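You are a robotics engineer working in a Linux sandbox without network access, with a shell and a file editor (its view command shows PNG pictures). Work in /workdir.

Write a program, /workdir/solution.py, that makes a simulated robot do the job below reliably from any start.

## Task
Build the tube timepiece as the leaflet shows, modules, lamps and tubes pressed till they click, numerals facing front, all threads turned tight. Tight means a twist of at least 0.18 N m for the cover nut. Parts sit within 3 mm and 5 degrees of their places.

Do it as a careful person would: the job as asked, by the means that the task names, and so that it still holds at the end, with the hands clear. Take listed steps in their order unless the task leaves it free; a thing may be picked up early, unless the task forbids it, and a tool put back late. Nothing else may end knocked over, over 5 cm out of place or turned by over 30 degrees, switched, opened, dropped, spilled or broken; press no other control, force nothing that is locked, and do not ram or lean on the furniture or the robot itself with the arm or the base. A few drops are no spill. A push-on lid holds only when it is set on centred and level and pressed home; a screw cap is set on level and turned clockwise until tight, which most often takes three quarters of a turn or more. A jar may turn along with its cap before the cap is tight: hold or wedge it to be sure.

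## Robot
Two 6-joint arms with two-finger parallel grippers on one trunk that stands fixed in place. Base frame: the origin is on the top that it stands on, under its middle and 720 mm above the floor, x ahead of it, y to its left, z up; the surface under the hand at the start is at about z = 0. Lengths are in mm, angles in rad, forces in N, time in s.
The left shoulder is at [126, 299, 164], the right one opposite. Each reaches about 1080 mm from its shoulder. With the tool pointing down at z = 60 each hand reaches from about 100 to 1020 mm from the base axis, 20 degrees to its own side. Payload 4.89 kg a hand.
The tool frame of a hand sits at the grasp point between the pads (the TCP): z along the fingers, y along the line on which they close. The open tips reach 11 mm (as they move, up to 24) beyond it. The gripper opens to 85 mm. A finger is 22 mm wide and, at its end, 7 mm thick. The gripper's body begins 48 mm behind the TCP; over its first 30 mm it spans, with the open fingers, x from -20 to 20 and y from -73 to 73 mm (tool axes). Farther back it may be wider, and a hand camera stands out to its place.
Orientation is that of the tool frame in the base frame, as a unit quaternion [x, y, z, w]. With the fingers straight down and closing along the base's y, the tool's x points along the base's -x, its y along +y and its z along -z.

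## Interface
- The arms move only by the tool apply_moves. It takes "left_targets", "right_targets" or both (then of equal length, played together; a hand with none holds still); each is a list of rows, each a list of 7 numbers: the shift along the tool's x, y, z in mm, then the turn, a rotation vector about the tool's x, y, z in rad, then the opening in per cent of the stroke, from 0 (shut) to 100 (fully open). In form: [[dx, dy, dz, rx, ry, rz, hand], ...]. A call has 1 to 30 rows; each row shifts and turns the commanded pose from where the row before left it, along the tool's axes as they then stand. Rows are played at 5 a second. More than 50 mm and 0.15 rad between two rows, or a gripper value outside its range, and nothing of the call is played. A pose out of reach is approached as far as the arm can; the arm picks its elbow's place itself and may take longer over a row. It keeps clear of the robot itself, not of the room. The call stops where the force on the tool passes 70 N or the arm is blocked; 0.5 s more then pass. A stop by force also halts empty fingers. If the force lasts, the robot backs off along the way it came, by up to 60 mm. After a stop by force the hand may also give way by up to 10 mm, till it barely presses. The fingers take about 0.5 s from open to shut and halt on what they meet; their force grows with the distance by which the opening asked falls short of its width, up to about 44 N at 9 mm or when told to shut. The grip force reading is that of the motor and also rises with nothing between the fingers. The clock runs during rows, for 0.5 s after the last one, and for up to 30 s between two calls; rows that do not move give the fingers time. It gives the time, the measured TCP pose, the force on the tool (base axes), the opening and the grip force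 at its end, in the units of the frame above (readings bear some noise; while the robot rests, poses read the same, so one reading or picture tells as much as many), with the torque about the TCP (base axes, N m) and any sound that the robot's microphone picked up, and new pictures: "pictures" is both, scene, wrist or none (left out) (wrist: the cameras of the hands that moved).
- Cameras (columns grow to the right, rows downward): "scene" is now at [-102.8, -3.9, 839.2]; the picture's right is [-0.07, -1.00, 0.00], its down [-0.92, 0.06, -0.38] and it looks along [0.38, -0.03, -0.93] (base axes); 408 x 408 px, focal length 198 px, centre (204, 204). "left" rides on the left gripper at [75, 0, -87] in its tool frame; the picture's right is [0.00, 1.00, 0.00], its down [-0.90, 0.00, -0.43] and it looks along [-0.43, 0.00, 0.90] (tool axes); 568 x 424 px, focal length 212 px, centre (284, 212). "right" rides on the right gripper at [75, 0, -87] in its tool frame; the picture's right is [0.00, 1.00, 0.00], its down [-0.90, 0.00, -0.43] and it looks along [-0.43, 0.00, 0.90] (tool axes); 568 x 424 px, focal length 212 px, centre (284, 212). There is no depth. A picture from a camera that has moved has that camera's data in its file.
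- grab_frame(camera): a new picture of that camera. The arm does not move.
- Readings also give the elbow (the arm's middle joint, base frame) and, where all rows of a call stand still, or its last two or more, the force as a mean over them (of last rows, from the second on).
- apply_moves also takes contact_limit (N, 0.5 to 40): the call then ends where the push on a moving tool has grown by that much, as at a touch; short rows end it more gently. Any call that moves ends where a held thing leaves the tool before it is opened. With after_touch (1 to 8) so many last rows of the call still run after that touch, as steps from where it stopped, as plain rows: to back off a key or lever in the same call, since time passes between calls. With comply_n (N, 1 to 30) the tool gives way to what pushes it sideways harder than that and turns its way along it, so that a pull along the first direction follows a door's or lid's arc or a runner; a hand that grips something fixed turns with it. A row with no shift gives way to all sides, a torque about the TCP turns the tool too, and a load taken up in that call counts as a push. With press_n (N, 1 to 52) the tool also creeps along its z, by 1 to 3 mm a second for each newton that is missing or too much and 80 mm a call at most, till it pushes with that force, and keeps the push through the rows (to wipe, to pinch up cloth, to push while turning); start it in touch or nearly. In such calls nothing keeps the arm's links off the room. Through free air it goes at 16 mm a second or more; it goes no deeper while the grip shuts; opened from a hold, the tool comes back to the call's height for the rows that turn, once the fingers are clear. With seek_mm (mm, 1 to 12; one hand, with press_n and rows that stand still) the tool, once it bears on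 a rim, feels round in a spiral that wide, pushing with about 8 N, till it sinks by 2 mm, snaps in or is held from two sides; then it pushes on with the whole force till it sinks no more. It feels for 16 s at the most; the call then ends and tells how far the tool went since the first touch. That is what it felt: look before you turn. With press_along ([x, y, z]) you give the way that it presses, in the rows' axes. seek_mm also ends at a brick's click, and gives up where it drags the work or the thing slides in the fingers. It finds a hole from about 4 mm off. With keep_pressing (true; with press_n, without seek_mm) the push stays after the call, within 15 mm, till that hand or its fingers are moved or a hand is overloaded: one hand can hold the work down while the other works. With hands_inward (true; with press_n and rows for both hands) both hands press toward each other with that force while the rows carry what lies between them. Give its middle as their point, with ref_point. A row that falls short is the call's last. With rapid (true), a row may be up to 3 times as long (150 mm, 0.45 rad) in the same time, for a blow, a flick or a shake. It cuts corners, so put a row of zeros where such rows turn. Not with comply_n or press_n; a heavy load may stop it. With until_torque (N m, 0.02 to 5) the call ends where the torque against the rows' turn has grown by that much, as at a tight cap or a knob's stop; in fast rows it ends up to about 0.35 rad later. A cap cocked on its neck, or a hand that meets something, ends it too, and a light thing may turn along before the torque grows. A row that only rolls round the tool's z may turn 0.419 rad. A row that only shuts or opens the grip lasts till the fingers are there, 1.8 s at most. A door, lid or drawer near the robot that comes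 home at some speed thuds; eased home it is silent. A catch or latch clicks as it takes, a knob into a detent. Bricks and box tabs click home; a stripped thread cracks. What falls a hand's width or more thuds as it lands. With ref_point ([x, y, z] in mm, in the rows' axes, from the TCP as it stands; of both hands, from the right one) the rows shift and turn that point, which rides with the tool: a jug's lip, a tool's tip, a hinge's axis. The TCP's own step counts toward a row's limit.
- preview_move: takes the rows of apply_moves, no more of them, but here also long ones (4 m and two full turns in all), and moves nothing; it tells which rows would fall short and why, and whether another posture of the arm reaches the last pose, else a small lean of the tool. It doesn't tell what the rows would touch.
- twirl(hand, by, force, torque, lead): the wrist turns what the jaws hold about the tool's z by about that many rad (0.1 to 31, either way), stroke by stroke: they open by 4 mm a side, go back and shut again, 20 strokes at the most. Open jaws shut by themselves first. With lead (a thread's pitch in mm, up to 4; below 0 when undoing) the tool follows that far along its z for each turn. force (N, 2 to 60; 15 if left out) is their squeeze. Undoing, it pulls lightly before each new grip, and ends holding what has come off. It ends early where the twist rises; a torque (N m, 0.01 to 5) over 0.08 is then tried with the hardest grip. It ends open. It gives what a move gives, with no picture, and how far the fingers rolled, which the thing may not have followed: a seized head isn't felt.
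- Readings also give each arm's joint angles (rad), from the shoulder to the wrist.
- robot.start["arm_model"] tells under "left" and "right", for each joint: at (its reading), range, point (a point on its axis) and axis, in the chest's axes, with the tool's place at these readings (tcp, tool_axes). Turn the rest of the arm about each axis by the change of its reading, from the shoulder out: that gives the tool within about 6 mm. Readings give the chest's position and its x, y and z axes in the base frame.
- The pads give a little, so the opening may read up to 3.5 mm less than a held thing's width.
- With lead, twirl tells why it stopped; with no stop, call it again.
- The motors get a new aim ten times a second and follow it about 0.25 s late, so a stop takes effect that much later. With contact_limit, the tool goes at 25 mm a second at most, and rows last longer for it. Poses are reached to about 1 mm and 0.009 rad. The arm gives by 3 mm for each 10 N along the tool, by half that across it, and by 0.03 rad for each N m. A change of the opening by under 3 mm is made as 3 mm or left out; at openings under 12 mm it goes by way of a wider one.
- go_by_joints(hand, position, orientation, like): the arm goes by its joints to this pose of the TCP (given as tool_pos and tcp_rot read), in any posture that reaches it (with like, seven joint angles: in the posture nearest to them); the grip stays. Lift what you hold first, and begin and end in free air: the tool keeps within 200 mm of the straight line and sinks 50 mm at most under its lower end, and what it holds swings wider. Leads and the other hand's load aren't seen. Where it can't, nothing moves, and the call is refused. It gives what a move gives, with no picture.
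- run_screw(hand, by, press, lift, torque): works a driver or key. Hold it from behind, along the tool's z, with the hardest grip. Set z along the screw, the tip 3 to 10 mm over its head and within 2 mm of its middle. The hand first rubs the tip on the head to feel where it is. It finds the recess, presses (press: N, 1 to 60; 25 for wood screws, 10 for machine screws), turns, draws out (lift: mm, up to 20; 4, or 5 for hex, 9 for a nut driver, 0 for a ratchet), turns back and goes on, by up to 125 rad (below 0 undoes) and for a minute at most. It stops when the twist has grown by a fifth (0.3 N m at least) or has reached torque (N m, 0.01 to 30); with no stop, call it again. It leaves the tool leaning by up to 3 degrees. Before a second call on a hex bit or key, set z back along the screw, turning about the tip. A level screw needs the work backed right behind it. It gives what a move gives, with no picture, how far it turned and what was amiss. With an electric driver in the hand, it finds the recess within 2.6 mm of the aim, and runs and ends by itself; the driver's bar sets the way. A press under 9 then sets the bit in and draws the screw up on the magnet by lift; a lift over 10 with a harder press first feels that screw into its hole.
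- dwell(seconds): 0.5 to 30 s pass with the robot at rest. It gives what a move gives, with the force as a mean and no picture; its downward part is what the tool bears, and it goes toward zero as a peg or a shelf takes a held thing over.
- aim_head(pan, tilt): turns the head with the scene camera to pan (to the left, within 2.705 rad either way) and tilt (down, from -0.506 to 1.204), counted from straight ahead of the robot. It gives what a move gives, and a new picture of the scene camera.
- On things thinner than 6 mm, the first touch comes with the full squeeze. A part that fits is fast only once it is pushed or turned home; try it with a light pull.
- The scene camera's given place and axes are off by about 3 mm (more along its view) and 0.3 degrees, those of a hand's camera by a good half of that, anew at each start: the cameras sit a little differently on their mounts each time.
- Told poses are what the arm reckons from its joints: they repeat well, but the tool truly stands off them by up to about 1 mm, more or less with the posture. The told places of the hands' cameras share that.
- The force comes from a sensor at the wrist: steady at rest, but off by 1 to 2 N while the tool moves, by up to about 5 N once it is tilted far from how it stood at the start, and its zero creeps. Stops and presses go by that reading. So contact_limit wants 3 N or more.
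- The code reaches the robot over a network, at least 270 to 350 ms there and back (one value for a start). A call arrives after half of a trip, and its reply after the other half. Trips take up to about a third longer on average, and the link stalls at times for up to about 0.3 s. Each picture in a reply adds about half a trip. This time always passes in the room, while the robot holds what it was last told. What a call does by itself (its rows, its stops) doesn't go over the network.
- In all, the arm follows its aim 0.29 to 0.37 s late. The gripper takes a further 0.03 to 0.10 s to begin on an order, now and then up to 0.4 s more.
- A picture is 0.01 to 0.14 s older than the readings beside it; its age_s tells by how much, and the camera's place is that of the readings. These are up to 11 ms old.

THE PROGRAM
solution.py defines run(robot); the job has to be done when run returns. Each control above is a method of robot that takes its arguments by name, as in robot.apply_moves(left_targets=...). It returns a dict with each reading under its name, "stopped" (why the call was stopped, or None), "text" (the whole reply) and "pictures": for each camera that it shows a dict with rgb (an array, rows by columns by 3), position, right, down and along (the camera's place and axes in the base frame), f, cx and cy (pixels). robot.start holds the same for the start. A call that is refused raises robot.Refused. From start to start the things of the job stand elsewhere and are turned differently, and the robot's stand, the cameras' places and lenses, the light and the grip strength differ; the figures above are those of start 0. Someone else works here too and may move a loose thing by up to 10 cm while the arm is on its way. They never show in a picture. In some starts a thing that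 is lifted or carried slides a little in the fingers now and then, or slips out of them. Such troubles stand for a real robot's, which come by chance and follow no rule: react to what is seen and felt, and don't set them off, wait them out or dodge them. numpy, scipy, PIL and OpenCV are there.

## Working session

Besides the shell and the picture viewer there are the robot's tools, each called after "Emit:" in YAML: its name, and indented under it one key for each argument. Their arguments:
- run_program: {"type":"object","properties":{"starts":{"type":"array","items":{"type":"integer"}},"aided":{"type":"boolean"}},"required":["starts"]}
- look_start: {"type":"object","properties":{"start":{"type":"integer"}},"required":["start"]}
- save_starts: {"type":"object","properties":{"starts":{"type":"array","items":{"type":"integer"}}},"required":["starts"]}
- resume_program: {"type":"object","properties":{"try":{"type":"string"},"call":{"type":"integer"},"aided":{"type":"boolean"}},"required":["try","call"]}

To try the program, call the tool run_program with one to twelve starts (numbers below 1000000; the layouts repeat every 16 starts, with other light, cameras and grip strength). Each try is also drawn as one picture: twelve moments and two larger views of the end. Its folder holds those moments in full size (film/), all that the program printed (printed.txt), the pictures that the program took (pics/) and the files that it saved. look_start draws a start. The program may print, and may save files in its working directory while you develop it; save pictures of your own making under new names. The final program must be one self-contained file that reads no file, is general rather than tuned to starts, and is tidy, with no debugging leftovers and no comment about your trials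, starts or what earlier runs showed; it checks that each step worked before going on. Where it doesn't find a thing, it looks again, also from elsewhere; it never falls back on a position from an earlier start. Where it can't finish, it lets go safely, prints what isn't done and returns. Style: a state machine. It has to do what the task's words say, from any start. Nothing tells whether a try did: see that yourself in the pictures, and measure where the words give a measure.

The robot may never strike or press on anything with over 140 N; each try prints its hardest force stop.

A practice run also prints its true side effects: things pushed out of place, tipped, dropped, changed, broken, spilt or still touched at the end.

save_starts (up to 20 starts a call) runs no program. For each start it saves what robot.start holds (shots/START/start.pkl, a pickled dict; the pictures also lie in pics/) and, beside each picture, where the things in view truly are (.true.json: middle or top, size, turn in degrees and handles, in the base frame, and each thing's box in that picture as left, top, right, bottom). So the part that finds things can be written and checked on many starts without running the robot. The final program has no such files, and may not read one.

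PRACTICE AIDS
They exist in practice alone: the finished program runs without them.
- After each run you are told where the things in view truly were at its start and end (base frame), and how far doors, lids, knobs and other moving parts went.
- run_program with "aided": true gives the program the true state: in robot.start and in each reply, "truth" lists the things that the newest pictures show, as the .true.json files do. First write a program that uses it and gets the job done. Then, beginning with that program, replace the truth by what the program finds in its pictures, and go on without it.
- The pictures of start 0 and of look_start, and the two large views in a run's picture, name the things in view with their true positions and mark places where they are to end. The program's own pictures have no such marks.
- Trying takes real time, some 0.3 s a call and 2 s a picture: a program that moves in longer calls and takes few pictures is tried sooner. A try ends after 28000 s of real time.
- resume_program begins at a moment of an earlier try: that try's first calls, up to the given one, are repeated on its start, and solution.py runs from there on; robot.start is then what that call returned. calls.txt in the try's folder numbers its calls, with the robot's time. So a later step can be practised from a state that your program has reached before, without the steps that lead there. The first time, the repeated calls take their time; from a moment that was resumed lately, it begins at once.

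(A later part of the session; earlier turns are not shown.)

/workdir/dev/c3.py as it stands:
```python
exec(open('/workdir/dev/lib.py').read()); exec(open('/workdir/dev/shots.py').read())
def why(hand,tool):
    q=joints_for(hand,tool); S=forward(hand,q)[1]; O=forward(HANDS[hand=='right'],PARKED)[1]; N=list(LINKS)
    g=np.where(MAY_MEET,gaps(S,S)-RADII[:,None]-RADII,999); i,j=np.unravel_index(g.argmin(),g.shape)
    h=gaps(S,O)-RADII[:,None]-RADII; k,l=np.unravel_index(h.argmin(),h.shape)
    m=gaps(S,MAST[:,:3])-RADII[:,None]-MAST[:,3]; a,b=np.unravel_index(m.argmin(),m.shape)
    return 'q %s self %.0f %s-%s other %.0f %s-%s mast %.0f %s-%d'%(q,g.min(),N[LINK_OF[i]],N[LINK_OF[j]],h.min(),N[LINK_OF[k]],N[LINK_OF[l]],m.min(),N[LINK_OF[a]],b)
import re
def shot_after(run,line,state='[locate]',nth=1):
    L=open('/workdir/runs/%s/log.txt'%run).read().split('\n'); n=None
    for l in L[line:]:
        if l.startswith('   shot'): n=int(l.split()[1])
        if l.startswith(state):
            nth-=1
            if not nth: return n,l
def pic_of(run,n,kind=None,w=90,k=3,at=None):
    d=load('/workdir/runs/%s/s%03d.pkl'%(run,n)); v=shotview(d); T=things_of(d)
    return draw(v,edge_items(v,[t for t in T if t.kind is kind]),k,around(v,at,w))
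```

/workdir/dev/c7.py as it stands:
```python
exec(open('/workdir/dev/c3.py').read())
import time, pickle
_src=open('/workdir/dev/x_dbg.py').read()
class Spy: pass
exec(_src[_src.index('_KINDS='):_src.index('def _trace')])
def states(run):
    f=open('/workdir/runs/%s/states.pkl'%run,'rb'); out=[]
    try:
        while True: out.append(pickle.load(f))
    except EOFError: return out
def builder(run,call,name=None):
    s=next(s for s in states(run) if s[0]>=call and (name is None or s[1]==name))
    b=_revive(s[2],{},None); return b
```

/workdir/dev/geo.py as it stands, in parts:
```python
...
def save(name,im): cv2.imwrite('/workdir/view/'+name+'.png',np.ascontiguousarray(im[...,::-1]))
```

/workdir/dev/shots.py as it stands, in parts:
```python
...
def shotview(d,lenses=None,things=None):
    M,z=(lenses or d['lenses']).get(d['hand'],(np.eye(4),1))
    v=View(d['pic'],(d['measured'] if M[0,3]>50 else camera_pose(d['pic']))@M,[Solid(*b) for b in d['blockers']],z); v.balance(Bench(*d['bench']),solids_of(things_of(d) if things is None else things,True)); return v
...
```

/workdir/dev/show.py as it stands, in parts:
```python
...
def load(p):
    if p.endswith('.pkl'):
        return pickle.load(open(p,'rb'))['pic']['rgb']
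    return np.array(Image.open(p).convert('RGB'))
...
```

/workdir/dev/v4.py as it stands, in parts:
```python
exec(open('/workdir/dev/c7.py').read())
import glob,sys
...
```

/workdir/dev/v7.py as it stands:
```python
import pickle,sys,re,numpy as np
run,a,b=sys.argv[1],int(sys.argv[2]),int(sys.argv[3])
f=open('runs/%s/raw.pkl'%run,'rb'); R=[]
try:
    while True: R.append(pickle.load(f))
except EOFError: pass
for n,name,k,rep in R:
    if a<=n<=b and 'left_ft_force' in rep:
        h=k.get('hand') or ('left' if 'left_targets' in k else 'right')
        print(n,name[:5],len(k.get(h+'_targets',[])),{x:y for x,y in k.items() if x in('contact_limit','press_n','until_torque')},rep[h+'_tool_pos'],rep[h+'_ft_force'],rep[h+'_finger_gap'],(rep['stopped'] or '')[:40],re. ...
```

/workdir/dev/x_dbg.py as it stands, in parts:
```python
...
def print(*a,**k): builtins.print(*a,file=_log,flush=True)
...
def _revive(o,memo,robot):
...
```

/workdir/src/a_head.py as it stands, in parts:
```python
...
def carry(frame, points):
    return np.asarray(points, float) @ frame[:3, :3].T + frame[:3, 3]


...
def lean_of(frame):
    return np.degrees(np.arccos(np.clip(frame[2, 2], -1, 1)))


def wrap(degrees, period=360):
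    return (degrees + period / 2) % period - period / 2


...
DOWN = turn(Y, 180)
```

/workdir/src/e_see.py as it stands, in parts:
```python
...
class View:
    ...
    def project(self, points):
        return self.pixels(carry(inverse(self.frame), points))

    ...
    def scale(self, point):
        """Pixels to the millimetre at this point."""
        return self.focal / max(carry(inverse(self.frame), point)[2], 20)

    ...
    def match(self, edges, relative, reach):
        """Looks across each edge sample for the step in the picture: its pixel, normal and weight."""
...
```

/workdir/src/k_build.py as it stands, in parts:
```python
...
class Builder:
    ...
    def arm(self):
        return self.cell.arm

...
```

```bash
cd /workdir && grep -n "" runs/070_start183/log.txt | awk -F: '/not on its seat/{print $1}' ; grep -B22 -A26 "not on its seat" runs/070_start183/log.txt | grep -v "host\|load" | cut -c1-150; python3 dev/v7.py 070_start187 862 868;  python3 dev/v7.py 070_start175 861 867
```

```text
496
      hover 0.8259609174998545 [0.45 0.16 0.  ] 1.2074182697257333e-06
      weight 0.1
[take] t 1478.5 call 749 cpu 0.0 
   shot 101 left t 1486.9 [140.  71. 146.] yaw -58 lean 0
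   shot 102 left t 1492.3 [139.  69. 103.] yaw -58 lean 0
      miss 0.47 [198.17  41.09   0.56] -43.31
   shot 103 left t 1496.2 [139.  70. 103.] yaw -58 lean 0
      miss 0.48 [198.09  41.02   0.47] -43.28
      peck 0 touch 4.7 height 0.9 [-1.7  1.   5.4] [] [ 0.48 -0.35]
      ! apply_moves 763 stopped in row 14 (left hand): the torque grew by the amount asked; the commanded pose is now the measured one []
      ! apply_moves 764 stopped in row 22 (left hand): the torque grew by the amount asked; the commanded pose is now the measured one []
      ends [14.5 -8.9] []
      ! apply_moves 767 None ['snap']
      press 18 height -0.1 [-3.5  4.6 18.2] ['snap']
      ! apply_moves 769 None ['pop']
[check] t 1523.3 call 772 cpu 0.0 
check: the tube is not on its seat
[recover] t 1524.5 call 773 cpu 0.0 
   shot 104 left t 1529.0 [198.  41. 146.] yaw -45 lean 0
[review] t 1529.0 call 777 cpu 0.9 
[locate] t 1529.0 call 777 cpu 0.0 tube [139.93  69.7   30.17] y-43 t0 m0.00
[plan] t 1529.0 call 777 cpu 0.2 right seat 11 cost 8 lean 0/0 open 31
   shot 105 right t 1555.4 [140.  70. 146.] yaw 122 lean 0
      hover 0.5033119726688178 [ 0.34 -0.17  0.  ] 0.0
[take] t 1561.7 call 790 cpu 0.0 
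      ! apply_moves 791 None ['snap']
      press 18 height -0.1 [-2.1 -5.3 18.8] ['snap']
[check] t 1570.4 call 796 cpu 0.0 
   shot 106 right t 1574.8 [198.  41. 145.] yaw 120 lean 0
      mend 18 [-2.2 -5.9 18.7] Counter({'snap': 10, 'pop': 2})
      mend 25 [-2.7 -3.9 22.4] Counter({'snap': 10, 'pop': 2})
      mend 32 [-0.8 -3.4 32.4] Counter({'snap': 10, 'pop': 2})
      mend 39 [-1.2 -5.7 39.9] Counter({'snap': 10, 'pop': 2})
      mend 46 [-2.5 -3.8 44.8] Counter({'snap': 10, 'pop': 2})
[mend] t 1601.3 call 816 cpu 1.0 
   shot 107 right t 1605.8 [199.  41. 146.] yaw 120 lean 0
[mend] t 1605.8 call 820 cpu 2.6 
   shot 108 right t 1612.6 [200.  42. 146.] yaw 120 lean 0
      mend 18 [-6.8 -6.1 19. ] Counter({'snap': 10, 'pop': 2})
862 apply 5 {'press_n': 32} [221.9, 210.7, 89.6] [-5.2, 0.4, 31.4] 17.1  []
863 apply 5 {'press_n': 39} [221.8, 210.7, 89.4] [-4.2, 1.8, 39.9] 17.1  []
864 apply 5 {'press_n': 46} [221.8, 210.5, 85.6] [-2.1, 1.9, 43.2] 17.1  []
865 apply 2 {} [221.8, 210.5, 86.7] [-0.3, -0.4, 5.3] 17.1  ['pop']
866 apply 2 {} [221.8, 210.5, 86.8] [0.0, -0.7, 0.9] 17.1  []
867 apply 1 {} [221.8, 210.5, 86.8] [-0.1, -0.5, 0.3] 27.4  []
868 apply 2 {} [221.8, 210.3, 142.9] [-0.1, -0.3, -0.4] 27.4  []
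861 apply 5 {'press_n': 32} [189.9, -161.0, 91.5] [-4.4, -3.7, 32.8] 17.2  []
862 apply 5 {'press_n': 39} [189.8, -161.1, 91.3] [-3.1, -2.0, 39.4] 17.2  []
863 apply 5 {'press_n': 46} [189.7, -161.0, 88.4] [-0.5, 1.5, 42.8] 17.2  []
864 apply 2 {} [189.8, -160.9, 88.2] [0.0, -0.2, 0.3] 17.2  ['pop']
865 apply 2 {} [189.8, -160.9, 88.2] [-0.2, -0.4, 0.2] 17.2  []
866 apply 1 {} [189.9, -161.0, 87.2] [-0.9, -0.5, 0.2] 26.9  ['snap']
867 apply 2 {} [189.4, -161.5, 142.3] [-0.4, -0.5, -0.1] 26.9  []
```

```bash
cd /workdir && grep -n "seat 1[0-5]\|ends\|peck\|mark\|press " runs/070_start183/log.txt | tail -32 | cut -c1-150; cat > dev/v8.py <<'E'
import re,glob,numpy as np
E=[]
for f in sorted(glob.glob('runs/0[5-7]*/log.txt')):
    for l in open(f):
        m=re.match(r'\s+ends \[(.*?)\]',l)
        if m: a=np.array(m[1].split(),float); E.append((a[0]-a[1],a,f[5:-8]))
s=np.array([e[0] for e in E]); print(len(s),np.percentile(s,[0,1,5,50,95,99,100]).round(1))
for e in E:
    if not 20.5<e[0]<29: print(e)
E
python3 dev/v8.py
```

```text
335:[plan] t 1106.9 call 546 cpu 0.1 right seat 10 cost 6 lean 0/0 open 31
351:      peck 0 touch 1.5 height 1.5 [ 0.3 -0.6  1.1] [] [-0.3   0.14]
354:      ends [ 11.3 -15.7] []
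356:      press 18 height 0.3 [-1.1 -5.1 16.6] ['snap']
360:      mark 1.49 at 240
362:[plan] t 1170.5 call 583 cpu 0.1 right seat 15 cost 6 lean 0/0 open 31
374:      peck 0 touch 1.6 height 1.6 [ 0.5 -1.4  1.8] [] [-0.08 -0.02]
377:      ends [ 11.5 -12. ] []
378:      press 18 height 1.2 [-3.6 -3.3 17.3] []
380:      press 25 height 0.8 [-2.7 -2.5 24.3] ['snap']
386:      mark 1.43 at -98
388:[plan] t 1232.3 call 618 cpu 0.3 right seat 12 cost 4 lean 0/0 open 31
400:      peck 0 touch 1.7 height 1.7 [ 0.3 -0.3  0.7] [] [-0.11  0.01]
403:      ends [ 12.6 -12.2] []
405:      press 18 height 0.3 [-2.8 -3.1 14.1] ['snap']
409:      mark 1.38 at -83
411:[plan] t 1294.1 call 652 cpu 0.4 left seat 14 cost 7 lean 0/0 open 31
430:      peck 0 touch 8.6 height 3.8 [-1.1  0.5  1.1] [] [ 0.43 -0.01]
433:      ends [21.8 -2.1] []
435:      press 18 height 2.3 [-3.8  5.6 18.2] ['snap']
439:      mark 0.76 at -86
441:[plan] t 1391.5 call 698 cpu 0.2 left seat 13 cost 3 lean 0/0 open 31
461:      peck 0 touch 0.8 height 0.8 [-1.8  0.   1.8] [] [ 0.31 -0.7 ]
464:      ends [15.4 -8.3] []
466:      press 18 height -0.3 [-4.   4.3 16.8] ['snap']
470:      mark 0.44 at -62
472:[plan] t 1462.0 call 738 cpu 0.2 left seat 11 cost 7 lean 0/0 open 31
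488:      peck 0 touch 4.7 height 0.9 [-1.7  1.   5.4] [] [ 0.48 -0.35]
491:      ends [14.5 -8.9] []
493:      press 18 height -0.1 [-3.5  4.6 18.2] ['snap']
502:[plan] t 1529.0 call 777 cpu 0.2 right seat 11 cost 8 lean 0/0 open 31
507:      press 18 height -0.1 [-2.1 -5.3 18.8] ['snap']
469 [ 4.2 21.  21.5 24.1 26.5 27.  60. ]
(np.float64(59.900000000000006), array([ 29.8, -30.1]), '051_start100')
(np.float64(60.0), array([ 30.1, -29.9]), '051_start100')
(np.float64(4.2), array([8. , 3.8]), '051_start100')
```

```bash
cd /workdir && sed -n 411,437p runs/070_start183/log.txt | cut -c1-170; cat > dev/v7.py <<'E'
import pickle,sys,re,numpy as np
from scipy.spatial.transform import Rotation as Ro
run,a,b=sys.argv[1],int(sys.argv[2]),int(sys.argv[3])
f=open('runs/%s/raw.pkl'%run,'rb'); R=[]
try:
    while True: R.append(pickle.load(f))
except EOFError: pass
for n,name,k,rep in R:
    if a<=n<=b and 'left_ft_force' in rep:
        h=k.get('hand') or ('left' if 'left_targets' in k else 'right')
        M=Ro.from_quat(rep[h+'_tcp_rot']).as_matrix()
        print(n,name[:5],len(k.get(h+'_targets',[])),*['%s=%s'%(x[:5],y) for x,y in k.items() if x in('contact_limit','press_n','until_torque')],rep[h+'_tool_pos'],'yaw %.1f'%np.degrees(np.arctan2(-M[1,0],-M[0,0])),rep[h+'_ft_force'],'tz',rep[h+'_torque'][2],rep[h+'_finger_gap'],(rep['stopped'] or '')[11:50],*re.findall('heard: (.*)',rep['text']))
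E
python3 dev/v7.py 070_start183 674 693; ls runs/070_start183 | grep -v "^s[0-9]"
```

```text
[plan] t 1294.1 call 652 cpu 0.4 left seat 14 cost 7 lean 0/0 open 31
      lag [-1.9  5.1 -0.7] 0.3378020711438654 40
      off [-1.8  5.1 -0.6] 0.3378020711438654
   shot 89 left t 1325.0 [380. 278. 123.] yaw -98 lean 0
      hover 0.8429889521269633 [0.23 0.17 0.  ] 0.0
      weight 0.6
[take] t 1334.4 call 669 cpu 0.0 
   shot 90 left t 1342.0 [231. -15. 145.] yaw -58 lean 0
      load 0.45 0.36 [2.18 0.32 0.12] [0. 0. 0.] gap 17.1
      host 0.64 [-0.55  0.48  0.82] -0.5 
   shot 91 left t 1347.5 [231. -17. 104.] yaw -58 lean 0
      load 0.59 0.42 [-0.42  0.24  0.05] [-0.  -0.2  0. ] gap 17.1
      host 0.64 [ 0.19  0.31 -0.43] 0.2 
      miss 0.95 [198.3   41.88   0.26] -43.10
   shot 92 left t 1351.4 [231. -16. 103.] yaw -58 lean 0
      load 0.63 0.42 [-0.57  0.29  0.06] [-0.  -0.3 -0. ] gap 17.1
      host 0.63 [-0.12  0.05  0.41] 0.0 
      miss 0.21 [198.19  41.94   0.68] -43.10
      ! apply_moves 683 stopped in row 15 (left hand): the torque grew by the amount asked; the commanded pose is now the measured one []
      peck 0 touch 8.6 height 3.8 [-1.1  0.5  1.1] [] [ 0.43 -0.01]
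      ! apply_moves 685 stopped in row 20 (left hand): the torque grew by the amount asked; the commanded pose is now the measured one []
      ! apply_moves 686 stopped in row 22 (left hand): the torque grew by the amount asked; the commanded pose is now the measured one []
      ends [21.8 -2.1] []
      ! apply_moves 689 None ['snap']
      press 18 height 2.3 [-3.8  5.6 18.2] ['snap']
[check] t 1385.3 call 694 cpu 0.0 
[locate] t 1385.3 call 694 cpu 0.0 tube [386.38 326.98   7.  ] y-98 t0 m0.00
674 apply 6 conta=6 [231.1, -17.1, 103.9] yaw -58.2 [-0.2, 0.7, 0.7] tz 0.02 17.1 
675 go_by 0 [231.1, -17.1, 104.0] yaw -58.2 [-0.2, 0.8, 0.8] tz 0.01 17.1 
676 apply 1 [231.1, -17.1, 104.0] yaw -58.2 [-0.4, 0.6, 0.9] tz 0.01 17.1 
677 apply 1 conta=6 [231.0, -16.1, 103.3] yaw -58.2 [-0.5, -0.2, 0.8] tz 0.02 17.1 
678 go_by 0 [230.9, -16.1, 103.3] yaw -58.2 [-0.4, -0.4, 0.8] tz 0.02 17.1 
679 apply 1 [230.9, -16.1, 103.3] yaw -58.2 [-0.6, -0.2, 0.7] tz 0.02 17.1 
680 apply 9 conta=4.0 [230.9, -16.1, 100.0] yaw -58.2 [-1.1, 0.3, 0.8] tz 0.02 17.1 row 5 (left hand): the force on the too
681 apply 5 press=6 [231.0, -16.2, 100.1] yaw -58.2 [-1.6, 1.4, 5.6] tz 0.01 17.1 
682 apply 8 press=4 until=0.08 [230.1, -15.7, 98.7] yaw -34.0 [-2.3, 1.4, 3.6] tz 0.0 17.1 
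683 apply 16 press=4 until=0.08 [230.9, -16.0, 95.2] yaw -71.4 [-1.1, 0.5, 1.1] tz 0.02 17.6 row 15 (left hand): the torque grew by 
684 apply 2 [230.9, -15.8, 95.2] yaw -71.4 [-1.3, 0.3, 0.9] tz 0.0 17.6 
685 apply 25 until=0.06 [230.6, -15.9, 95.2] yaw -49.7 [-1.7, 0.7, 0.7] tz 0.0 17.6 row 20 (left hand): the torque grew by 
686 apply 30 until=0.06 [230.8, -15.6, 95.1] yaw -73.6 [-1.4, 0.8, 0.6] tz 0.0 17.6 row 22 (left hand): the torque grew by 
687 apply 4 [230.7, -15.7, 95.1] yaw -61.6 [-0.8, 0.9, 0.4] tz 0.0 17.6 
688 go_by 0 [230.7, -15.7, 95.1] yaw -61.6 [-0.7, 1.0, 0.4] tz 0.0 17.6 
689 apply 5 press=18 [230.6, -15.5, 93.7] yaw -61.5 [-3.8, 5.6, 18.2] tz 0.1 17.6  snap
690 apply 2 [230.5, -15.3, 93.7] yaw -61.3 [-0.6, 0.5, -1.9] tz 0.1 17.6 
691 apply 2 [230.5, -15.4, 93.7] yaw -61.3 [-0.9, 0.9, -2.4] tz 0.1 17.6 
692 apply 1 [230.6, -15.4, 94.8] yaw -61.3 [-1.1, 0.3, 1.0] tz -0.01 27.2 
693 apply 2 [230.6, -15.2, 150.1] yaw -61.3 [-0.9, 0.0, -0.1] tz -0.02 27.2 
calls.txt
film
film.png
log.txt
pics
printed.txt
raw.pkl
solution.py
states.pkl
```

```bash
cd /workdir && python3 dev/v7.py 070_start183 602 615; grep -n "shot" runs/070_start183/log.txt | sed -n '80,104p' | cut -c1-90
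```

```text
602 apply 10 conta=4.0 [249.9, -33.0, 91.9] yaw 46.5 [0.5, -1.4, 1.8] tz 0.04 17.9 row 10 (right hand): the force on the t
603 apply 2 [249.9, -33.0, 91.9] yaw 46.5 [1.0, -1.3, 1.4] tz 0.04 17.9 
604 apply 26 until=0.06 [249.5, -32.9, 91.9] yaw 58.1 [0.0, -0.7, 0.4] tz 0.04 17.9 row 12 (right hand): the torque grew by
605 apply 30 until=0.06 [249.6, -33.4, 91.9] yaw 34.6 [-0.3, -1.3, 0.3] tz 0.04 17.9 row 22 (right hand): the torque grew by
606 apply 4 [249.5, -33.4, 91.9] yaw 46.5 [-1.1, -0.1, 0.7] tz 0.04 17.6 
607 go_by 0 [249.6, -33.4, 91.9] yaw 46.5 [-1.4, -0.1, 0.7] tz 0.04 17.6 
608 apply 5 press=18 [249.8, -33.0, 91.5] yaw 46.5 [-3.6, -3.3, 17.3] tz 0.02 17.6 
609 apply 5 press=25 [249.7, -33.2, 91.1] yaw 46.4 [-2.7, -2.5, 24.3] tz -0.02 17.6  snap
610 apply 2 [249.6, -33.2, 90.7] yaw 46.5 [-1.1, -0.2, 3.2] tz 0.03 17.6  pop
611 apply 2 [249.6, -33.2, 90.7] yaw 46.5 [-1.4, -0.1, 3.0] tz 0.03 17.6 
612 apply 1 [249.8, -33.1, 89.5] yaw 46.5 [-0.1, -0.7, 0.9] tz 0.04 27.2  snap
613 apply 2 [249.6, -33.5, 144.9] yaw 46.5 [0.4, 0.0, -0.1] tz 0.02 27.2 
614 go_by 0 [249.6, -33.3, 145.7] yaw 46.5 [0.4, -0.3, 0.3] tz 0.02 27.2 
347:   shot 79 right t 1139.1 [121.  87. 104.] yaw 47 lean 0
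359:   shot 80 right t 1170.5 [295. 345. 105.] yaw -15 lean 15
363:   shot 81 right t 1176.1 [335. 334. 123.] yaw -29 lean 0
367:   shot 82 right t 1193.3 [250. -33. 145.] yaw 47 lean 0
370:   shot 83 right t 1198.7 [250. -33. 103.] yaw 47 lean 1
385:   shot 84 right t 1232.3 [302. 395. 105.] yaw -15 lean 15
389:   shot 85 right t 1239.1 [342. 384. 123.] yaw 52 lean 0
393:   shot 86 right t 1256.8 [176.  36. 145.] yaw 106 lean 0
396:   shot 87 right t 1262.2 [176.  36. 103.] yaw 107 lean 0
408:   shot 88 right t 1294.1 [338. 277. 105.] yaw 0 lean 15
414:   shot 89 left t 1325.0 [380. 278. 123.] yaw -98 lean 0
418:   shot 90 left t 1342.0 [231. -15. 145.] yaw -58 lean 0
421:   shot 91 left t 1347.5 [231. -17. 104.] yaw -58 lean 0
425:   shot 92 left t 1351.4 [231. -16. 103.] yaw -58 lean 0
438:   shot 93 left t 1391.5 [365. 333. 112.] yaw -15 lean 3
442:   shot 94 left t 1398.8 [386. 327. 123.] yaw -101 lean 0
446:   shot 95 left t 1416.4 [195.  19. 147.] yaw -58 lean 0
449:   shot 96 left t 1422.0 [194.  18. 104.] yaw -58 lean 0
453:   shot 97 left t 1426.1 [194.  19. 104.] yaw -58 lean 0
457:   shot 98 left t 1430.0 [194.  19. 104.] yaw -58 lean 0
469:   shot 99 left t 1462.0 [372. 382. 112.] yaw -15 lean 3
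473:   shot 100 left t 1468.8 [394. 377. 123.] yaw -77 lean 0
477:   shot 101 left t 1486.9 [140.  71. 146.] yaw -58 lean 0
480:   shot 102 left t 1492.3 [139.  69. 103.] yaw -58 lean 0
484:   shot 103 left t 1496.2 [139.  70. 103.] yaw -58 lean 0
```

```bash
cd /workdir && cat > dev/v9.py <<'E'
exec(open('/workdir/dev/c7.py').read())
ims=[]
for n in (83,86,87,90,92,95,96,101,104,106):
    d=load('runs/070_start183/s%03d.pkl'%n); v=shotview(d); P=np.array([250.,-32,62]); c=v.project(P); w=int(42*v.scale(P))
    M=np.float32([[150/w,0,150-c[0]*150/w],[0,150/w,150-c[1]*150/w]])
    im=cv2.warpAffine(d['pic']['rgb'],M,(300,300),flags=cv2.INTER_CUBIC); im=np.clip(255*(im/255.)**0.7,0,255).astype(np.uint8).copy()
    cv2.putText(im,str(n),(5,20),0,0.7,(255,255,0),2); ims.append(im)
save('a',np.vstack([np.hstack(ims[:5]),np.hstack(ims[5:])]))
E
python3 dev/v9.py
```

```text
(no output)
```

View /workdir/view/a.png

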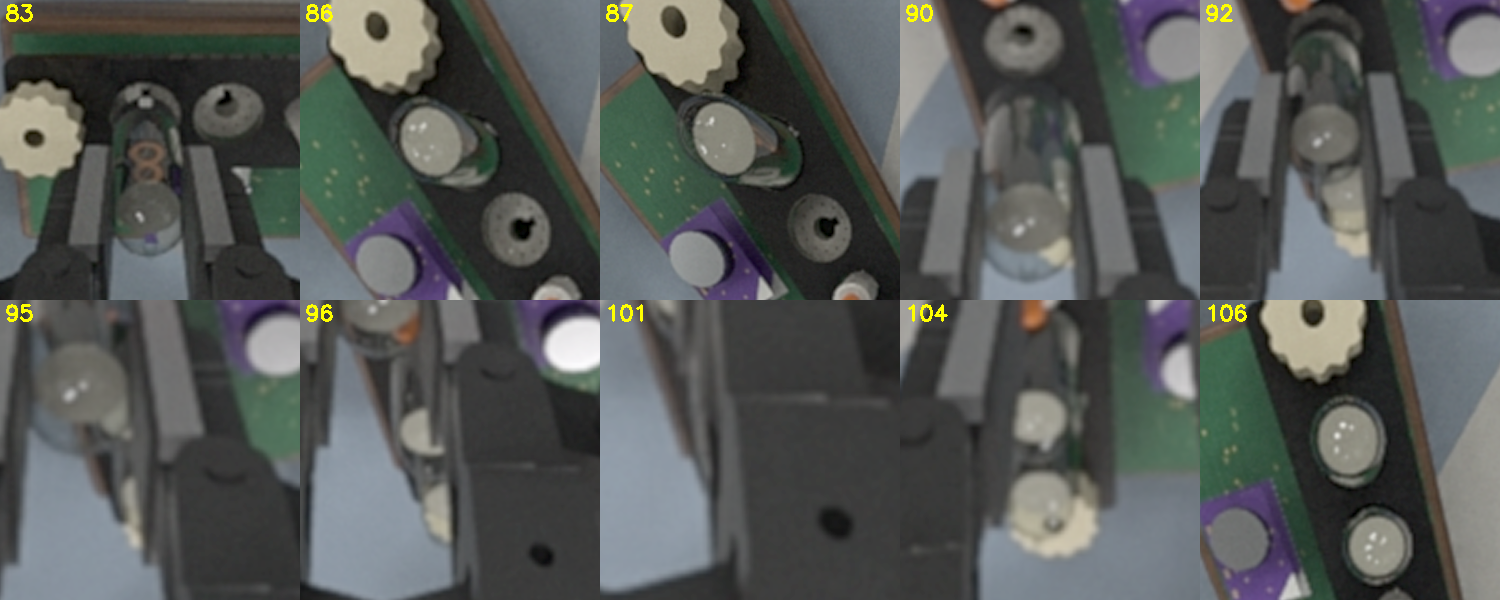

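```bash
cd /workdir && cat > dev/v10.py <<'E'
exec(open('/workdir/dev/c7.py').read())
import glob
out=[]
for run in sorted(glob.glob('runs/0[5-7]*')):
    try: S=states(run[5:]); f=open(run+'/raw.pkl','rb')
    except Exception: continue
    R={}
    try:
        while True: r=pickle.load(f); R[r[0]]=r
    except EOFError: pass
    for i,s in enumerate(S):
        if s[1]!='face_front' or i+1>=len(S): continue
        b=_revive(s[2],{},None); h=b.cell.arm.hand
        j=max(k for k in range(i) if S[k][1]=='take'); e=next((k for k in range(i,len(S)) if S[k][1] in('release','recover')),None)
        if e is None: continue
        g=lambda n: R[n][3].get(h+'_finger_gap')
        az=b.grasp.pinch.azimuth
        ff=[(g(n),R[n][3][h+'_torque'][2]) for n in range(s[0],S[e][0]+1) if n in R and g(n)]
        out.append((run[5:],s[0],az,g(S[j+1][0]),ff,lean_of(b.cell.arm.aim@DOWN),S[i+1][0]-s[0]))
pickle.dump(out,open('dev/v10.pkl','wb'))
for az in range(0,180,15):
    O=[o for o in out if o[2]==az]
    if O:
        G=np.array([o[3] for o in O]); ch=np.array([np.ptp([x[0] for x in o[4]]) for o in O])
        print(az,len(O),'gap at take',np.percentile(G,[0,10,50,90,100]).round(1),'changed>0.25 in face_front:',(ch>0.25).sum())
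E
python3 dev/v10.py
```

```text
0 134 gap at take [17.7 17.9 18.  18.1 18.2] changed>0.25 in face_front: 5
15 1 gap at take [17.5 17.5 17.5 17.5 17.5] changed>0.25 in face_front: 0
45 1 gap at take [17.7 17.7 17.7 17.7 17.7] changed>0.25 in face_front: 0
60 75 gap at take [17.6 17.9 18.  18.1 18.2] changed>0.25 in face_front: 0
75 221 gap at take [17.1 17.1 17.3 17.6 17.7] changed>0.25 in face_front: 48
90 12 gap at take [17.9 18.  18.  18.1 18.1] changed>0.25 in face_front: 0
105 15 gap at take [17.1 17.1 17.2 17.6 17.7] changed>0.25 in face_front: 0
120 6 gap at take [17.9 18.  18.  18.1 18.1] changed>0.25 in face_front: 0
135 3 gap at take [17.2 17.2 17.3 17.5 17.5] changed>0.25 in face_front: 1
150 1 gap at take [18. 18. 18. 18. 18.] changed>0.25 in face_front: 0
```

```bash
cd /workdir && cat > dev/v11.py <<'E'
exec(open('/workdir/dev/c7.py').read())
import glob
out=pickle.load(open('dev/v10.pkl','rb')); res=[]
for run in sorted({o[0] for o in out}):
    sh=sorted(glob.glob('runs/%s/s[0-9]*.pkl'%run))
    if not load(sh[-1])['truth']: continue
    S=states(run); D=[load(f) for f in sh[-45:]]
    for o in out:
        if o[0]!=run: continue
        s=next(s for s in S if s[0]==o[1] and s[1]=='face_front'); b=_revive(s[2],{},None); P=b.place; t0=b.arm.reply['time_s']; errs=[]
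        for d in D:
            if d['t']<t0+25 or not d['truth']: continue
            pl=[t for t in d['truth'] if t['name']=='clock plinth']; tu=[t for t in d['truth'] if t['name']=='digit tube' and np.linalg.norm(np.array(t['centre'])-carry(P,(0,0,32)))<7]
            if pl and tu: errs.append(wrap(tu[0]['yaw']-pl[0]['yaw']))
        if errs: res.append((o,errs[0],errs[-1]))
pickle.dump(res,open('dev/v11.pkl','wb'))
for name,sel in (('corner',lambda o:o[2]%30==0),('flat',lambda o:o[2]%30==15)):
    for ch in (False,True):
        E=np.array([r[2] for r in res if sel(r[0]) and (np.ptp([x[0] for x in r[0][4]])>0.25)==ch])
        if len(E): print(name,'changed' if ch else 'steady',len(E),'mean %.1f sd %.1f max %.0f'%(E.mean(),E.std(),abs(E).max()))
for o,a,b in res:
    if abs(b)>2.9 or abs(a-b)>1.5: print(o[0],o[1],'az',o[2],o[3],a,b,o[4])
print('corner changed:')
for o in out:
    if o[2]%30==0 and np.ptp([x[0] for x in o[4]])>0.25: print(o[0],o[1],o[4])
E
python3 dev/v11.py | cut -c1-250
```

```text
corner steady 102 mean 0.6 sd 1.2 max 6
corner changed 3 mean 1.0 sd 0.8 max 2
flat steady 67 mean 0.7 sd 0.8 max 2
flat changed 15 mean 0.7 sd 1.0 max 2
069_start0 599 az 0 18.0 0.0 6.0 [(18.0, -0.01), (18.0, -0.01), (18.0, 0.0), (18.0, -0.01), (18.0, -0.01), (18.0, 0.01), (18.0, 0.01), (18.0, 0.0), (18.0, 0.0)]
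069_start10 699 az 0 18.0 1.0 6.0 [(18.0, -0.01), (18.0, -0.01), (18.0, -0.01), (18.0, -0.01), (18.0, -0.01), (18.0, -0.01), (18.0, -0.02), (18.0, -0.01), (18.0, -0.02), (18.0, -0.01)]
069_start10 827 az 120 18.0 0.0 2.0 [(18.0, -0.02), (18.0, -0.01), (18.0, -0.01), (18.0, -0.02), (18.0, -0.01), (18.0, 0.0), (18.0, 0.01), (18.0, 0.03), (18.0, 0.03)]
069_start12 675 az 0 17.9 2.0 -1.0 [(17.9, 0.0), (17.9, 0.01), (17.9, 0.02), (17.9, 0.0), (17.9, 0.01), (17.9, 0.01), (17.9, -0.01), (17.9, 0.0), (17.9, -0.01)]
069_start12 745 az 60 17.9 2.0 -2.0 [(17.9, 0.02), (17.9, 0.02), (17.9, 0.02), (17.9, 0.01), (17.9, 0.01), (17.9, 0.02), (17.9, 0.01), (17.9, 0.01), (17.9, 0.0)]
069_start3 654 az 0 18.0 0.0 -2.0 [(18.0, 0.04), (18.0, 0.05), (18.0, 0.02), (18.0, 0.04), (18.0, 0.0), (18.0, 0.0), (18.0, 0.0), (18.0, 0.0), (18.0, 0.01)]
069_start3 695 az 60 18.0 1.0 -3.0 [(18.0, 0.02), (18.0, 0.01), (18.0, 0.01), (18.0, 0.02), (18.0, 0.0), (18.0, 0.0), (18.0, 0.14), (18.0, 0.02), (18.0, 0.01)]
corner changed:
051_start100 722 [(18.0, 0.05), (18.0, 0.06), (18.0, 0.05), (18.0, 0.04), (18.0, 0.09), (18.0, 0.05), (18.0, 0.04), (18.0, 0.01), (18.0, 0.0), (18.0, 0.03), (18.0, 0.0), (18.0, -0.07), (17.5, 0.01)]
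051_start110 597 [(17.2, -0.01), (17.2, 0.0), (17.7, -0.02), (17.2, -0.01), (17.2, -0.01), (17.2, -0.01), (17.2, -0.01), (17.2, 0.02)]
066_start5 668 [(17.7, -0.01), (17.7, -0.01), (17.1, -0.01), (17.7, 0.0), (17.7, -0.03), (17.7, -0.02), (17.7, 0.0), (17.7, 0.0), (17.7, 0.01)]
066_start5 783 [(17.7, 0.0), (17.7, 0.01), (17.7, 0.01), (17.1, 0.0), (17.1, 0.01), (17.1, 0.01), (17.1, 0.0), (17.1, -0.01), (17.1, -0.01)]
070_start183 602 [(17.9, 0.04), (17.9, 0.04), (17.9, 0.04), (17.9, 0.04), (17.6, 0.04), (17.6, 0.04), (17.6, 0.02), (17.6, -0.02), (17.6, 0.03), (17.6, 0.03)]
```

```bash
cd /workdir && for r in 058_start122 063_start138 064_start142 064_start152 066_start15 070_start181 070_start183; do for n in $(grep "! .*\['pop'\]" runs/$r/log.txt | awk '{print $3}'); do echo "== $r"; python3 dev/v7.py $r $((n-1)) $((n+2)); done; done
```

```text
== 058_start122
691 apply 5 press=18 [240.8, 232.9, 90.9] yaw -10.4 [-5.7, 3.5, 17.9] tz 0.1 17.2  snap
692 apply 2 [240.7, 232.9, 90.9] yaw -10.9 [-0.5, 0.3, -1.0] tz 0.02 17.2  pop
693 apply 1 [240.8, 233.0, 90.8] yaw -10.9 [-0.7, 0.2, -0.5] tz 0.02 27.2  snap
694 apply 2 [240.7, 233.1, 145.6] yaw -10.8 [-0.4, 0.1, -0.4] tz 0.02 27.2 
== 063_start138
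846 apply 5 press=25 [166.6, 223.0, 91.0] yaw -156.3 [-3.2, 0.7, 25.8] tz -0.04 17.1  snap
847 apply 2 [166.6, 223.0, 90.9] yaw -156.0 [0.3, 0.1, 0.4] tz 0.04 17.1  pop
848 apply 2 [166.6, 223.0, 90.9] yaw -156.0 [0.3, 0.3, 0.1] tz 0.03 17.1 
849 apply 1 [166.6, 223.0, 90.9] yaw -156.0 [0.3, 0.3, 0.4] tz 0.03 26.7  snap
== 064_start142
704 apply 5 press=18 [139.2, 53.6, 91.5] yaw 117.7 [-1.9, -4.1, 18.5] tz 0.02 17.1  snap
705 apply 2 [139.2, 53.5, 91.4] yaw 117.3 [-0.3, 1.2, -0.3] tz -0.02 17.1  pop
706 apply 2 [139.2, 53.5, 91.4] yaw 117.2 [0.1, 1.1, -0.3] tz -0.02 17.1 
707 apply 1 [139.2, 53.5, 91.4] yaw 117.2 [0.2, 1.1, -0.1] tz -0.01 26.7  snap
== 064_start152
862 apply 5 press=18 [146.3, 96.7, 90.8] yaw -90.6 [-2.8, 3.7, 17.2] tz -0.1 17.7  snap
863 apply 2 [146.3, 96.7, 90.8] yaw -90.3 [0.2, -1.2, -0.3] tz -0.01 17.7  pop
864 apply 2 [146.3, 96.7, 90.7] yaw -90.1 [0.3, -1.0, -0.2] tz -0.02 17.7 
865 apply 1 [146.3, 96.7, 90.7] yaw -90.1 [0.2, -0.7, 0.0] tz -0.02 27.1  snap
== 066_start15
869 apply 2 [164.3, 22.2, 91.9] yaw 111.8 [-0.4, 0.5, 1.8] tz 0.04 17.5 
870 apply 2 [164.3, 22.2, 91.8] yaw 111.3 [-0.1, 0.6, 1.6] tz -0.02 17.5  pop
871 apply 1 [164.3, 22.2, 91.8] yaw 111.3 [-0.2, 0.8, 2.2] tz -0.01 27.1  snap
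872 apply 2 [163.9, 22.0, 147.2] yaw 111.3 [-0.3, 0.6, 1.1] tz -0.02 27.1 
== 070_start181
652 apply 5 press=18 [119.6, -155.8, 90.9] yaw 139.4 [-2.8, -3.4, 15.8] tz 0.1 17.6  snap
653 apply 2 [119.5, -155.8, 90.8] yaw 138.9 [0.4, 0.5, 0.4] tz 0.03 17.6  pop
654 apply 2 [119.5, -155.8, 90.8] yaw 138.9 [0.2, 0.7, 0.3] tz 0.03 17.6 
655 apply 1 [119.5, -155.8, 90.8] yaw 138.8 [0.1, 0.4, 0.7] tz 0.03 27.2  snap
== 070_start183
609 apply 5 press=25 [249.7, -33.2, 91.1] yaw 46.4 [-2.7, -2.5, 24.3] tz -0.02 17.6  snap
610 apply 2 [249.6, -33.2, 90.7] yaw 46.5 [-1.1, -0.2, 3.2] tz 0.03 17.6  pop
611 apply 2 [249.6, -33.2, 90.7] yaw 46.5 [-1.4, -0.1, 3.0] tz 0.03 17.6 
612 apply 1 [249.8, -33.1, 89.5] yaw 46.5 [-0.1, -0.7, 0.9] tz 0.04 27.2  snap
== 070_start183
768 apply 2 [139.1, 69.6, 91.0] yaw -55.8 [-0.9, 0.5, 1.0] tz -0.09 17.1 
769 apply 2 [139.4, 69.7, 92.1] yaw -55.3 [-1.6, 0.0, 2.1] tz 0.01 17.1  pop
770 apply 1 [139.2, 69.6, 91.1] yaw -55.3 [-1.5, 0.3, 0.4] tz 0.0 27.2 
771 apply 2 [139.0, 69.8, 146.6] yaw -55.3 [-1.4, -0.2, -0.3] tz -0.01 27.2 
```

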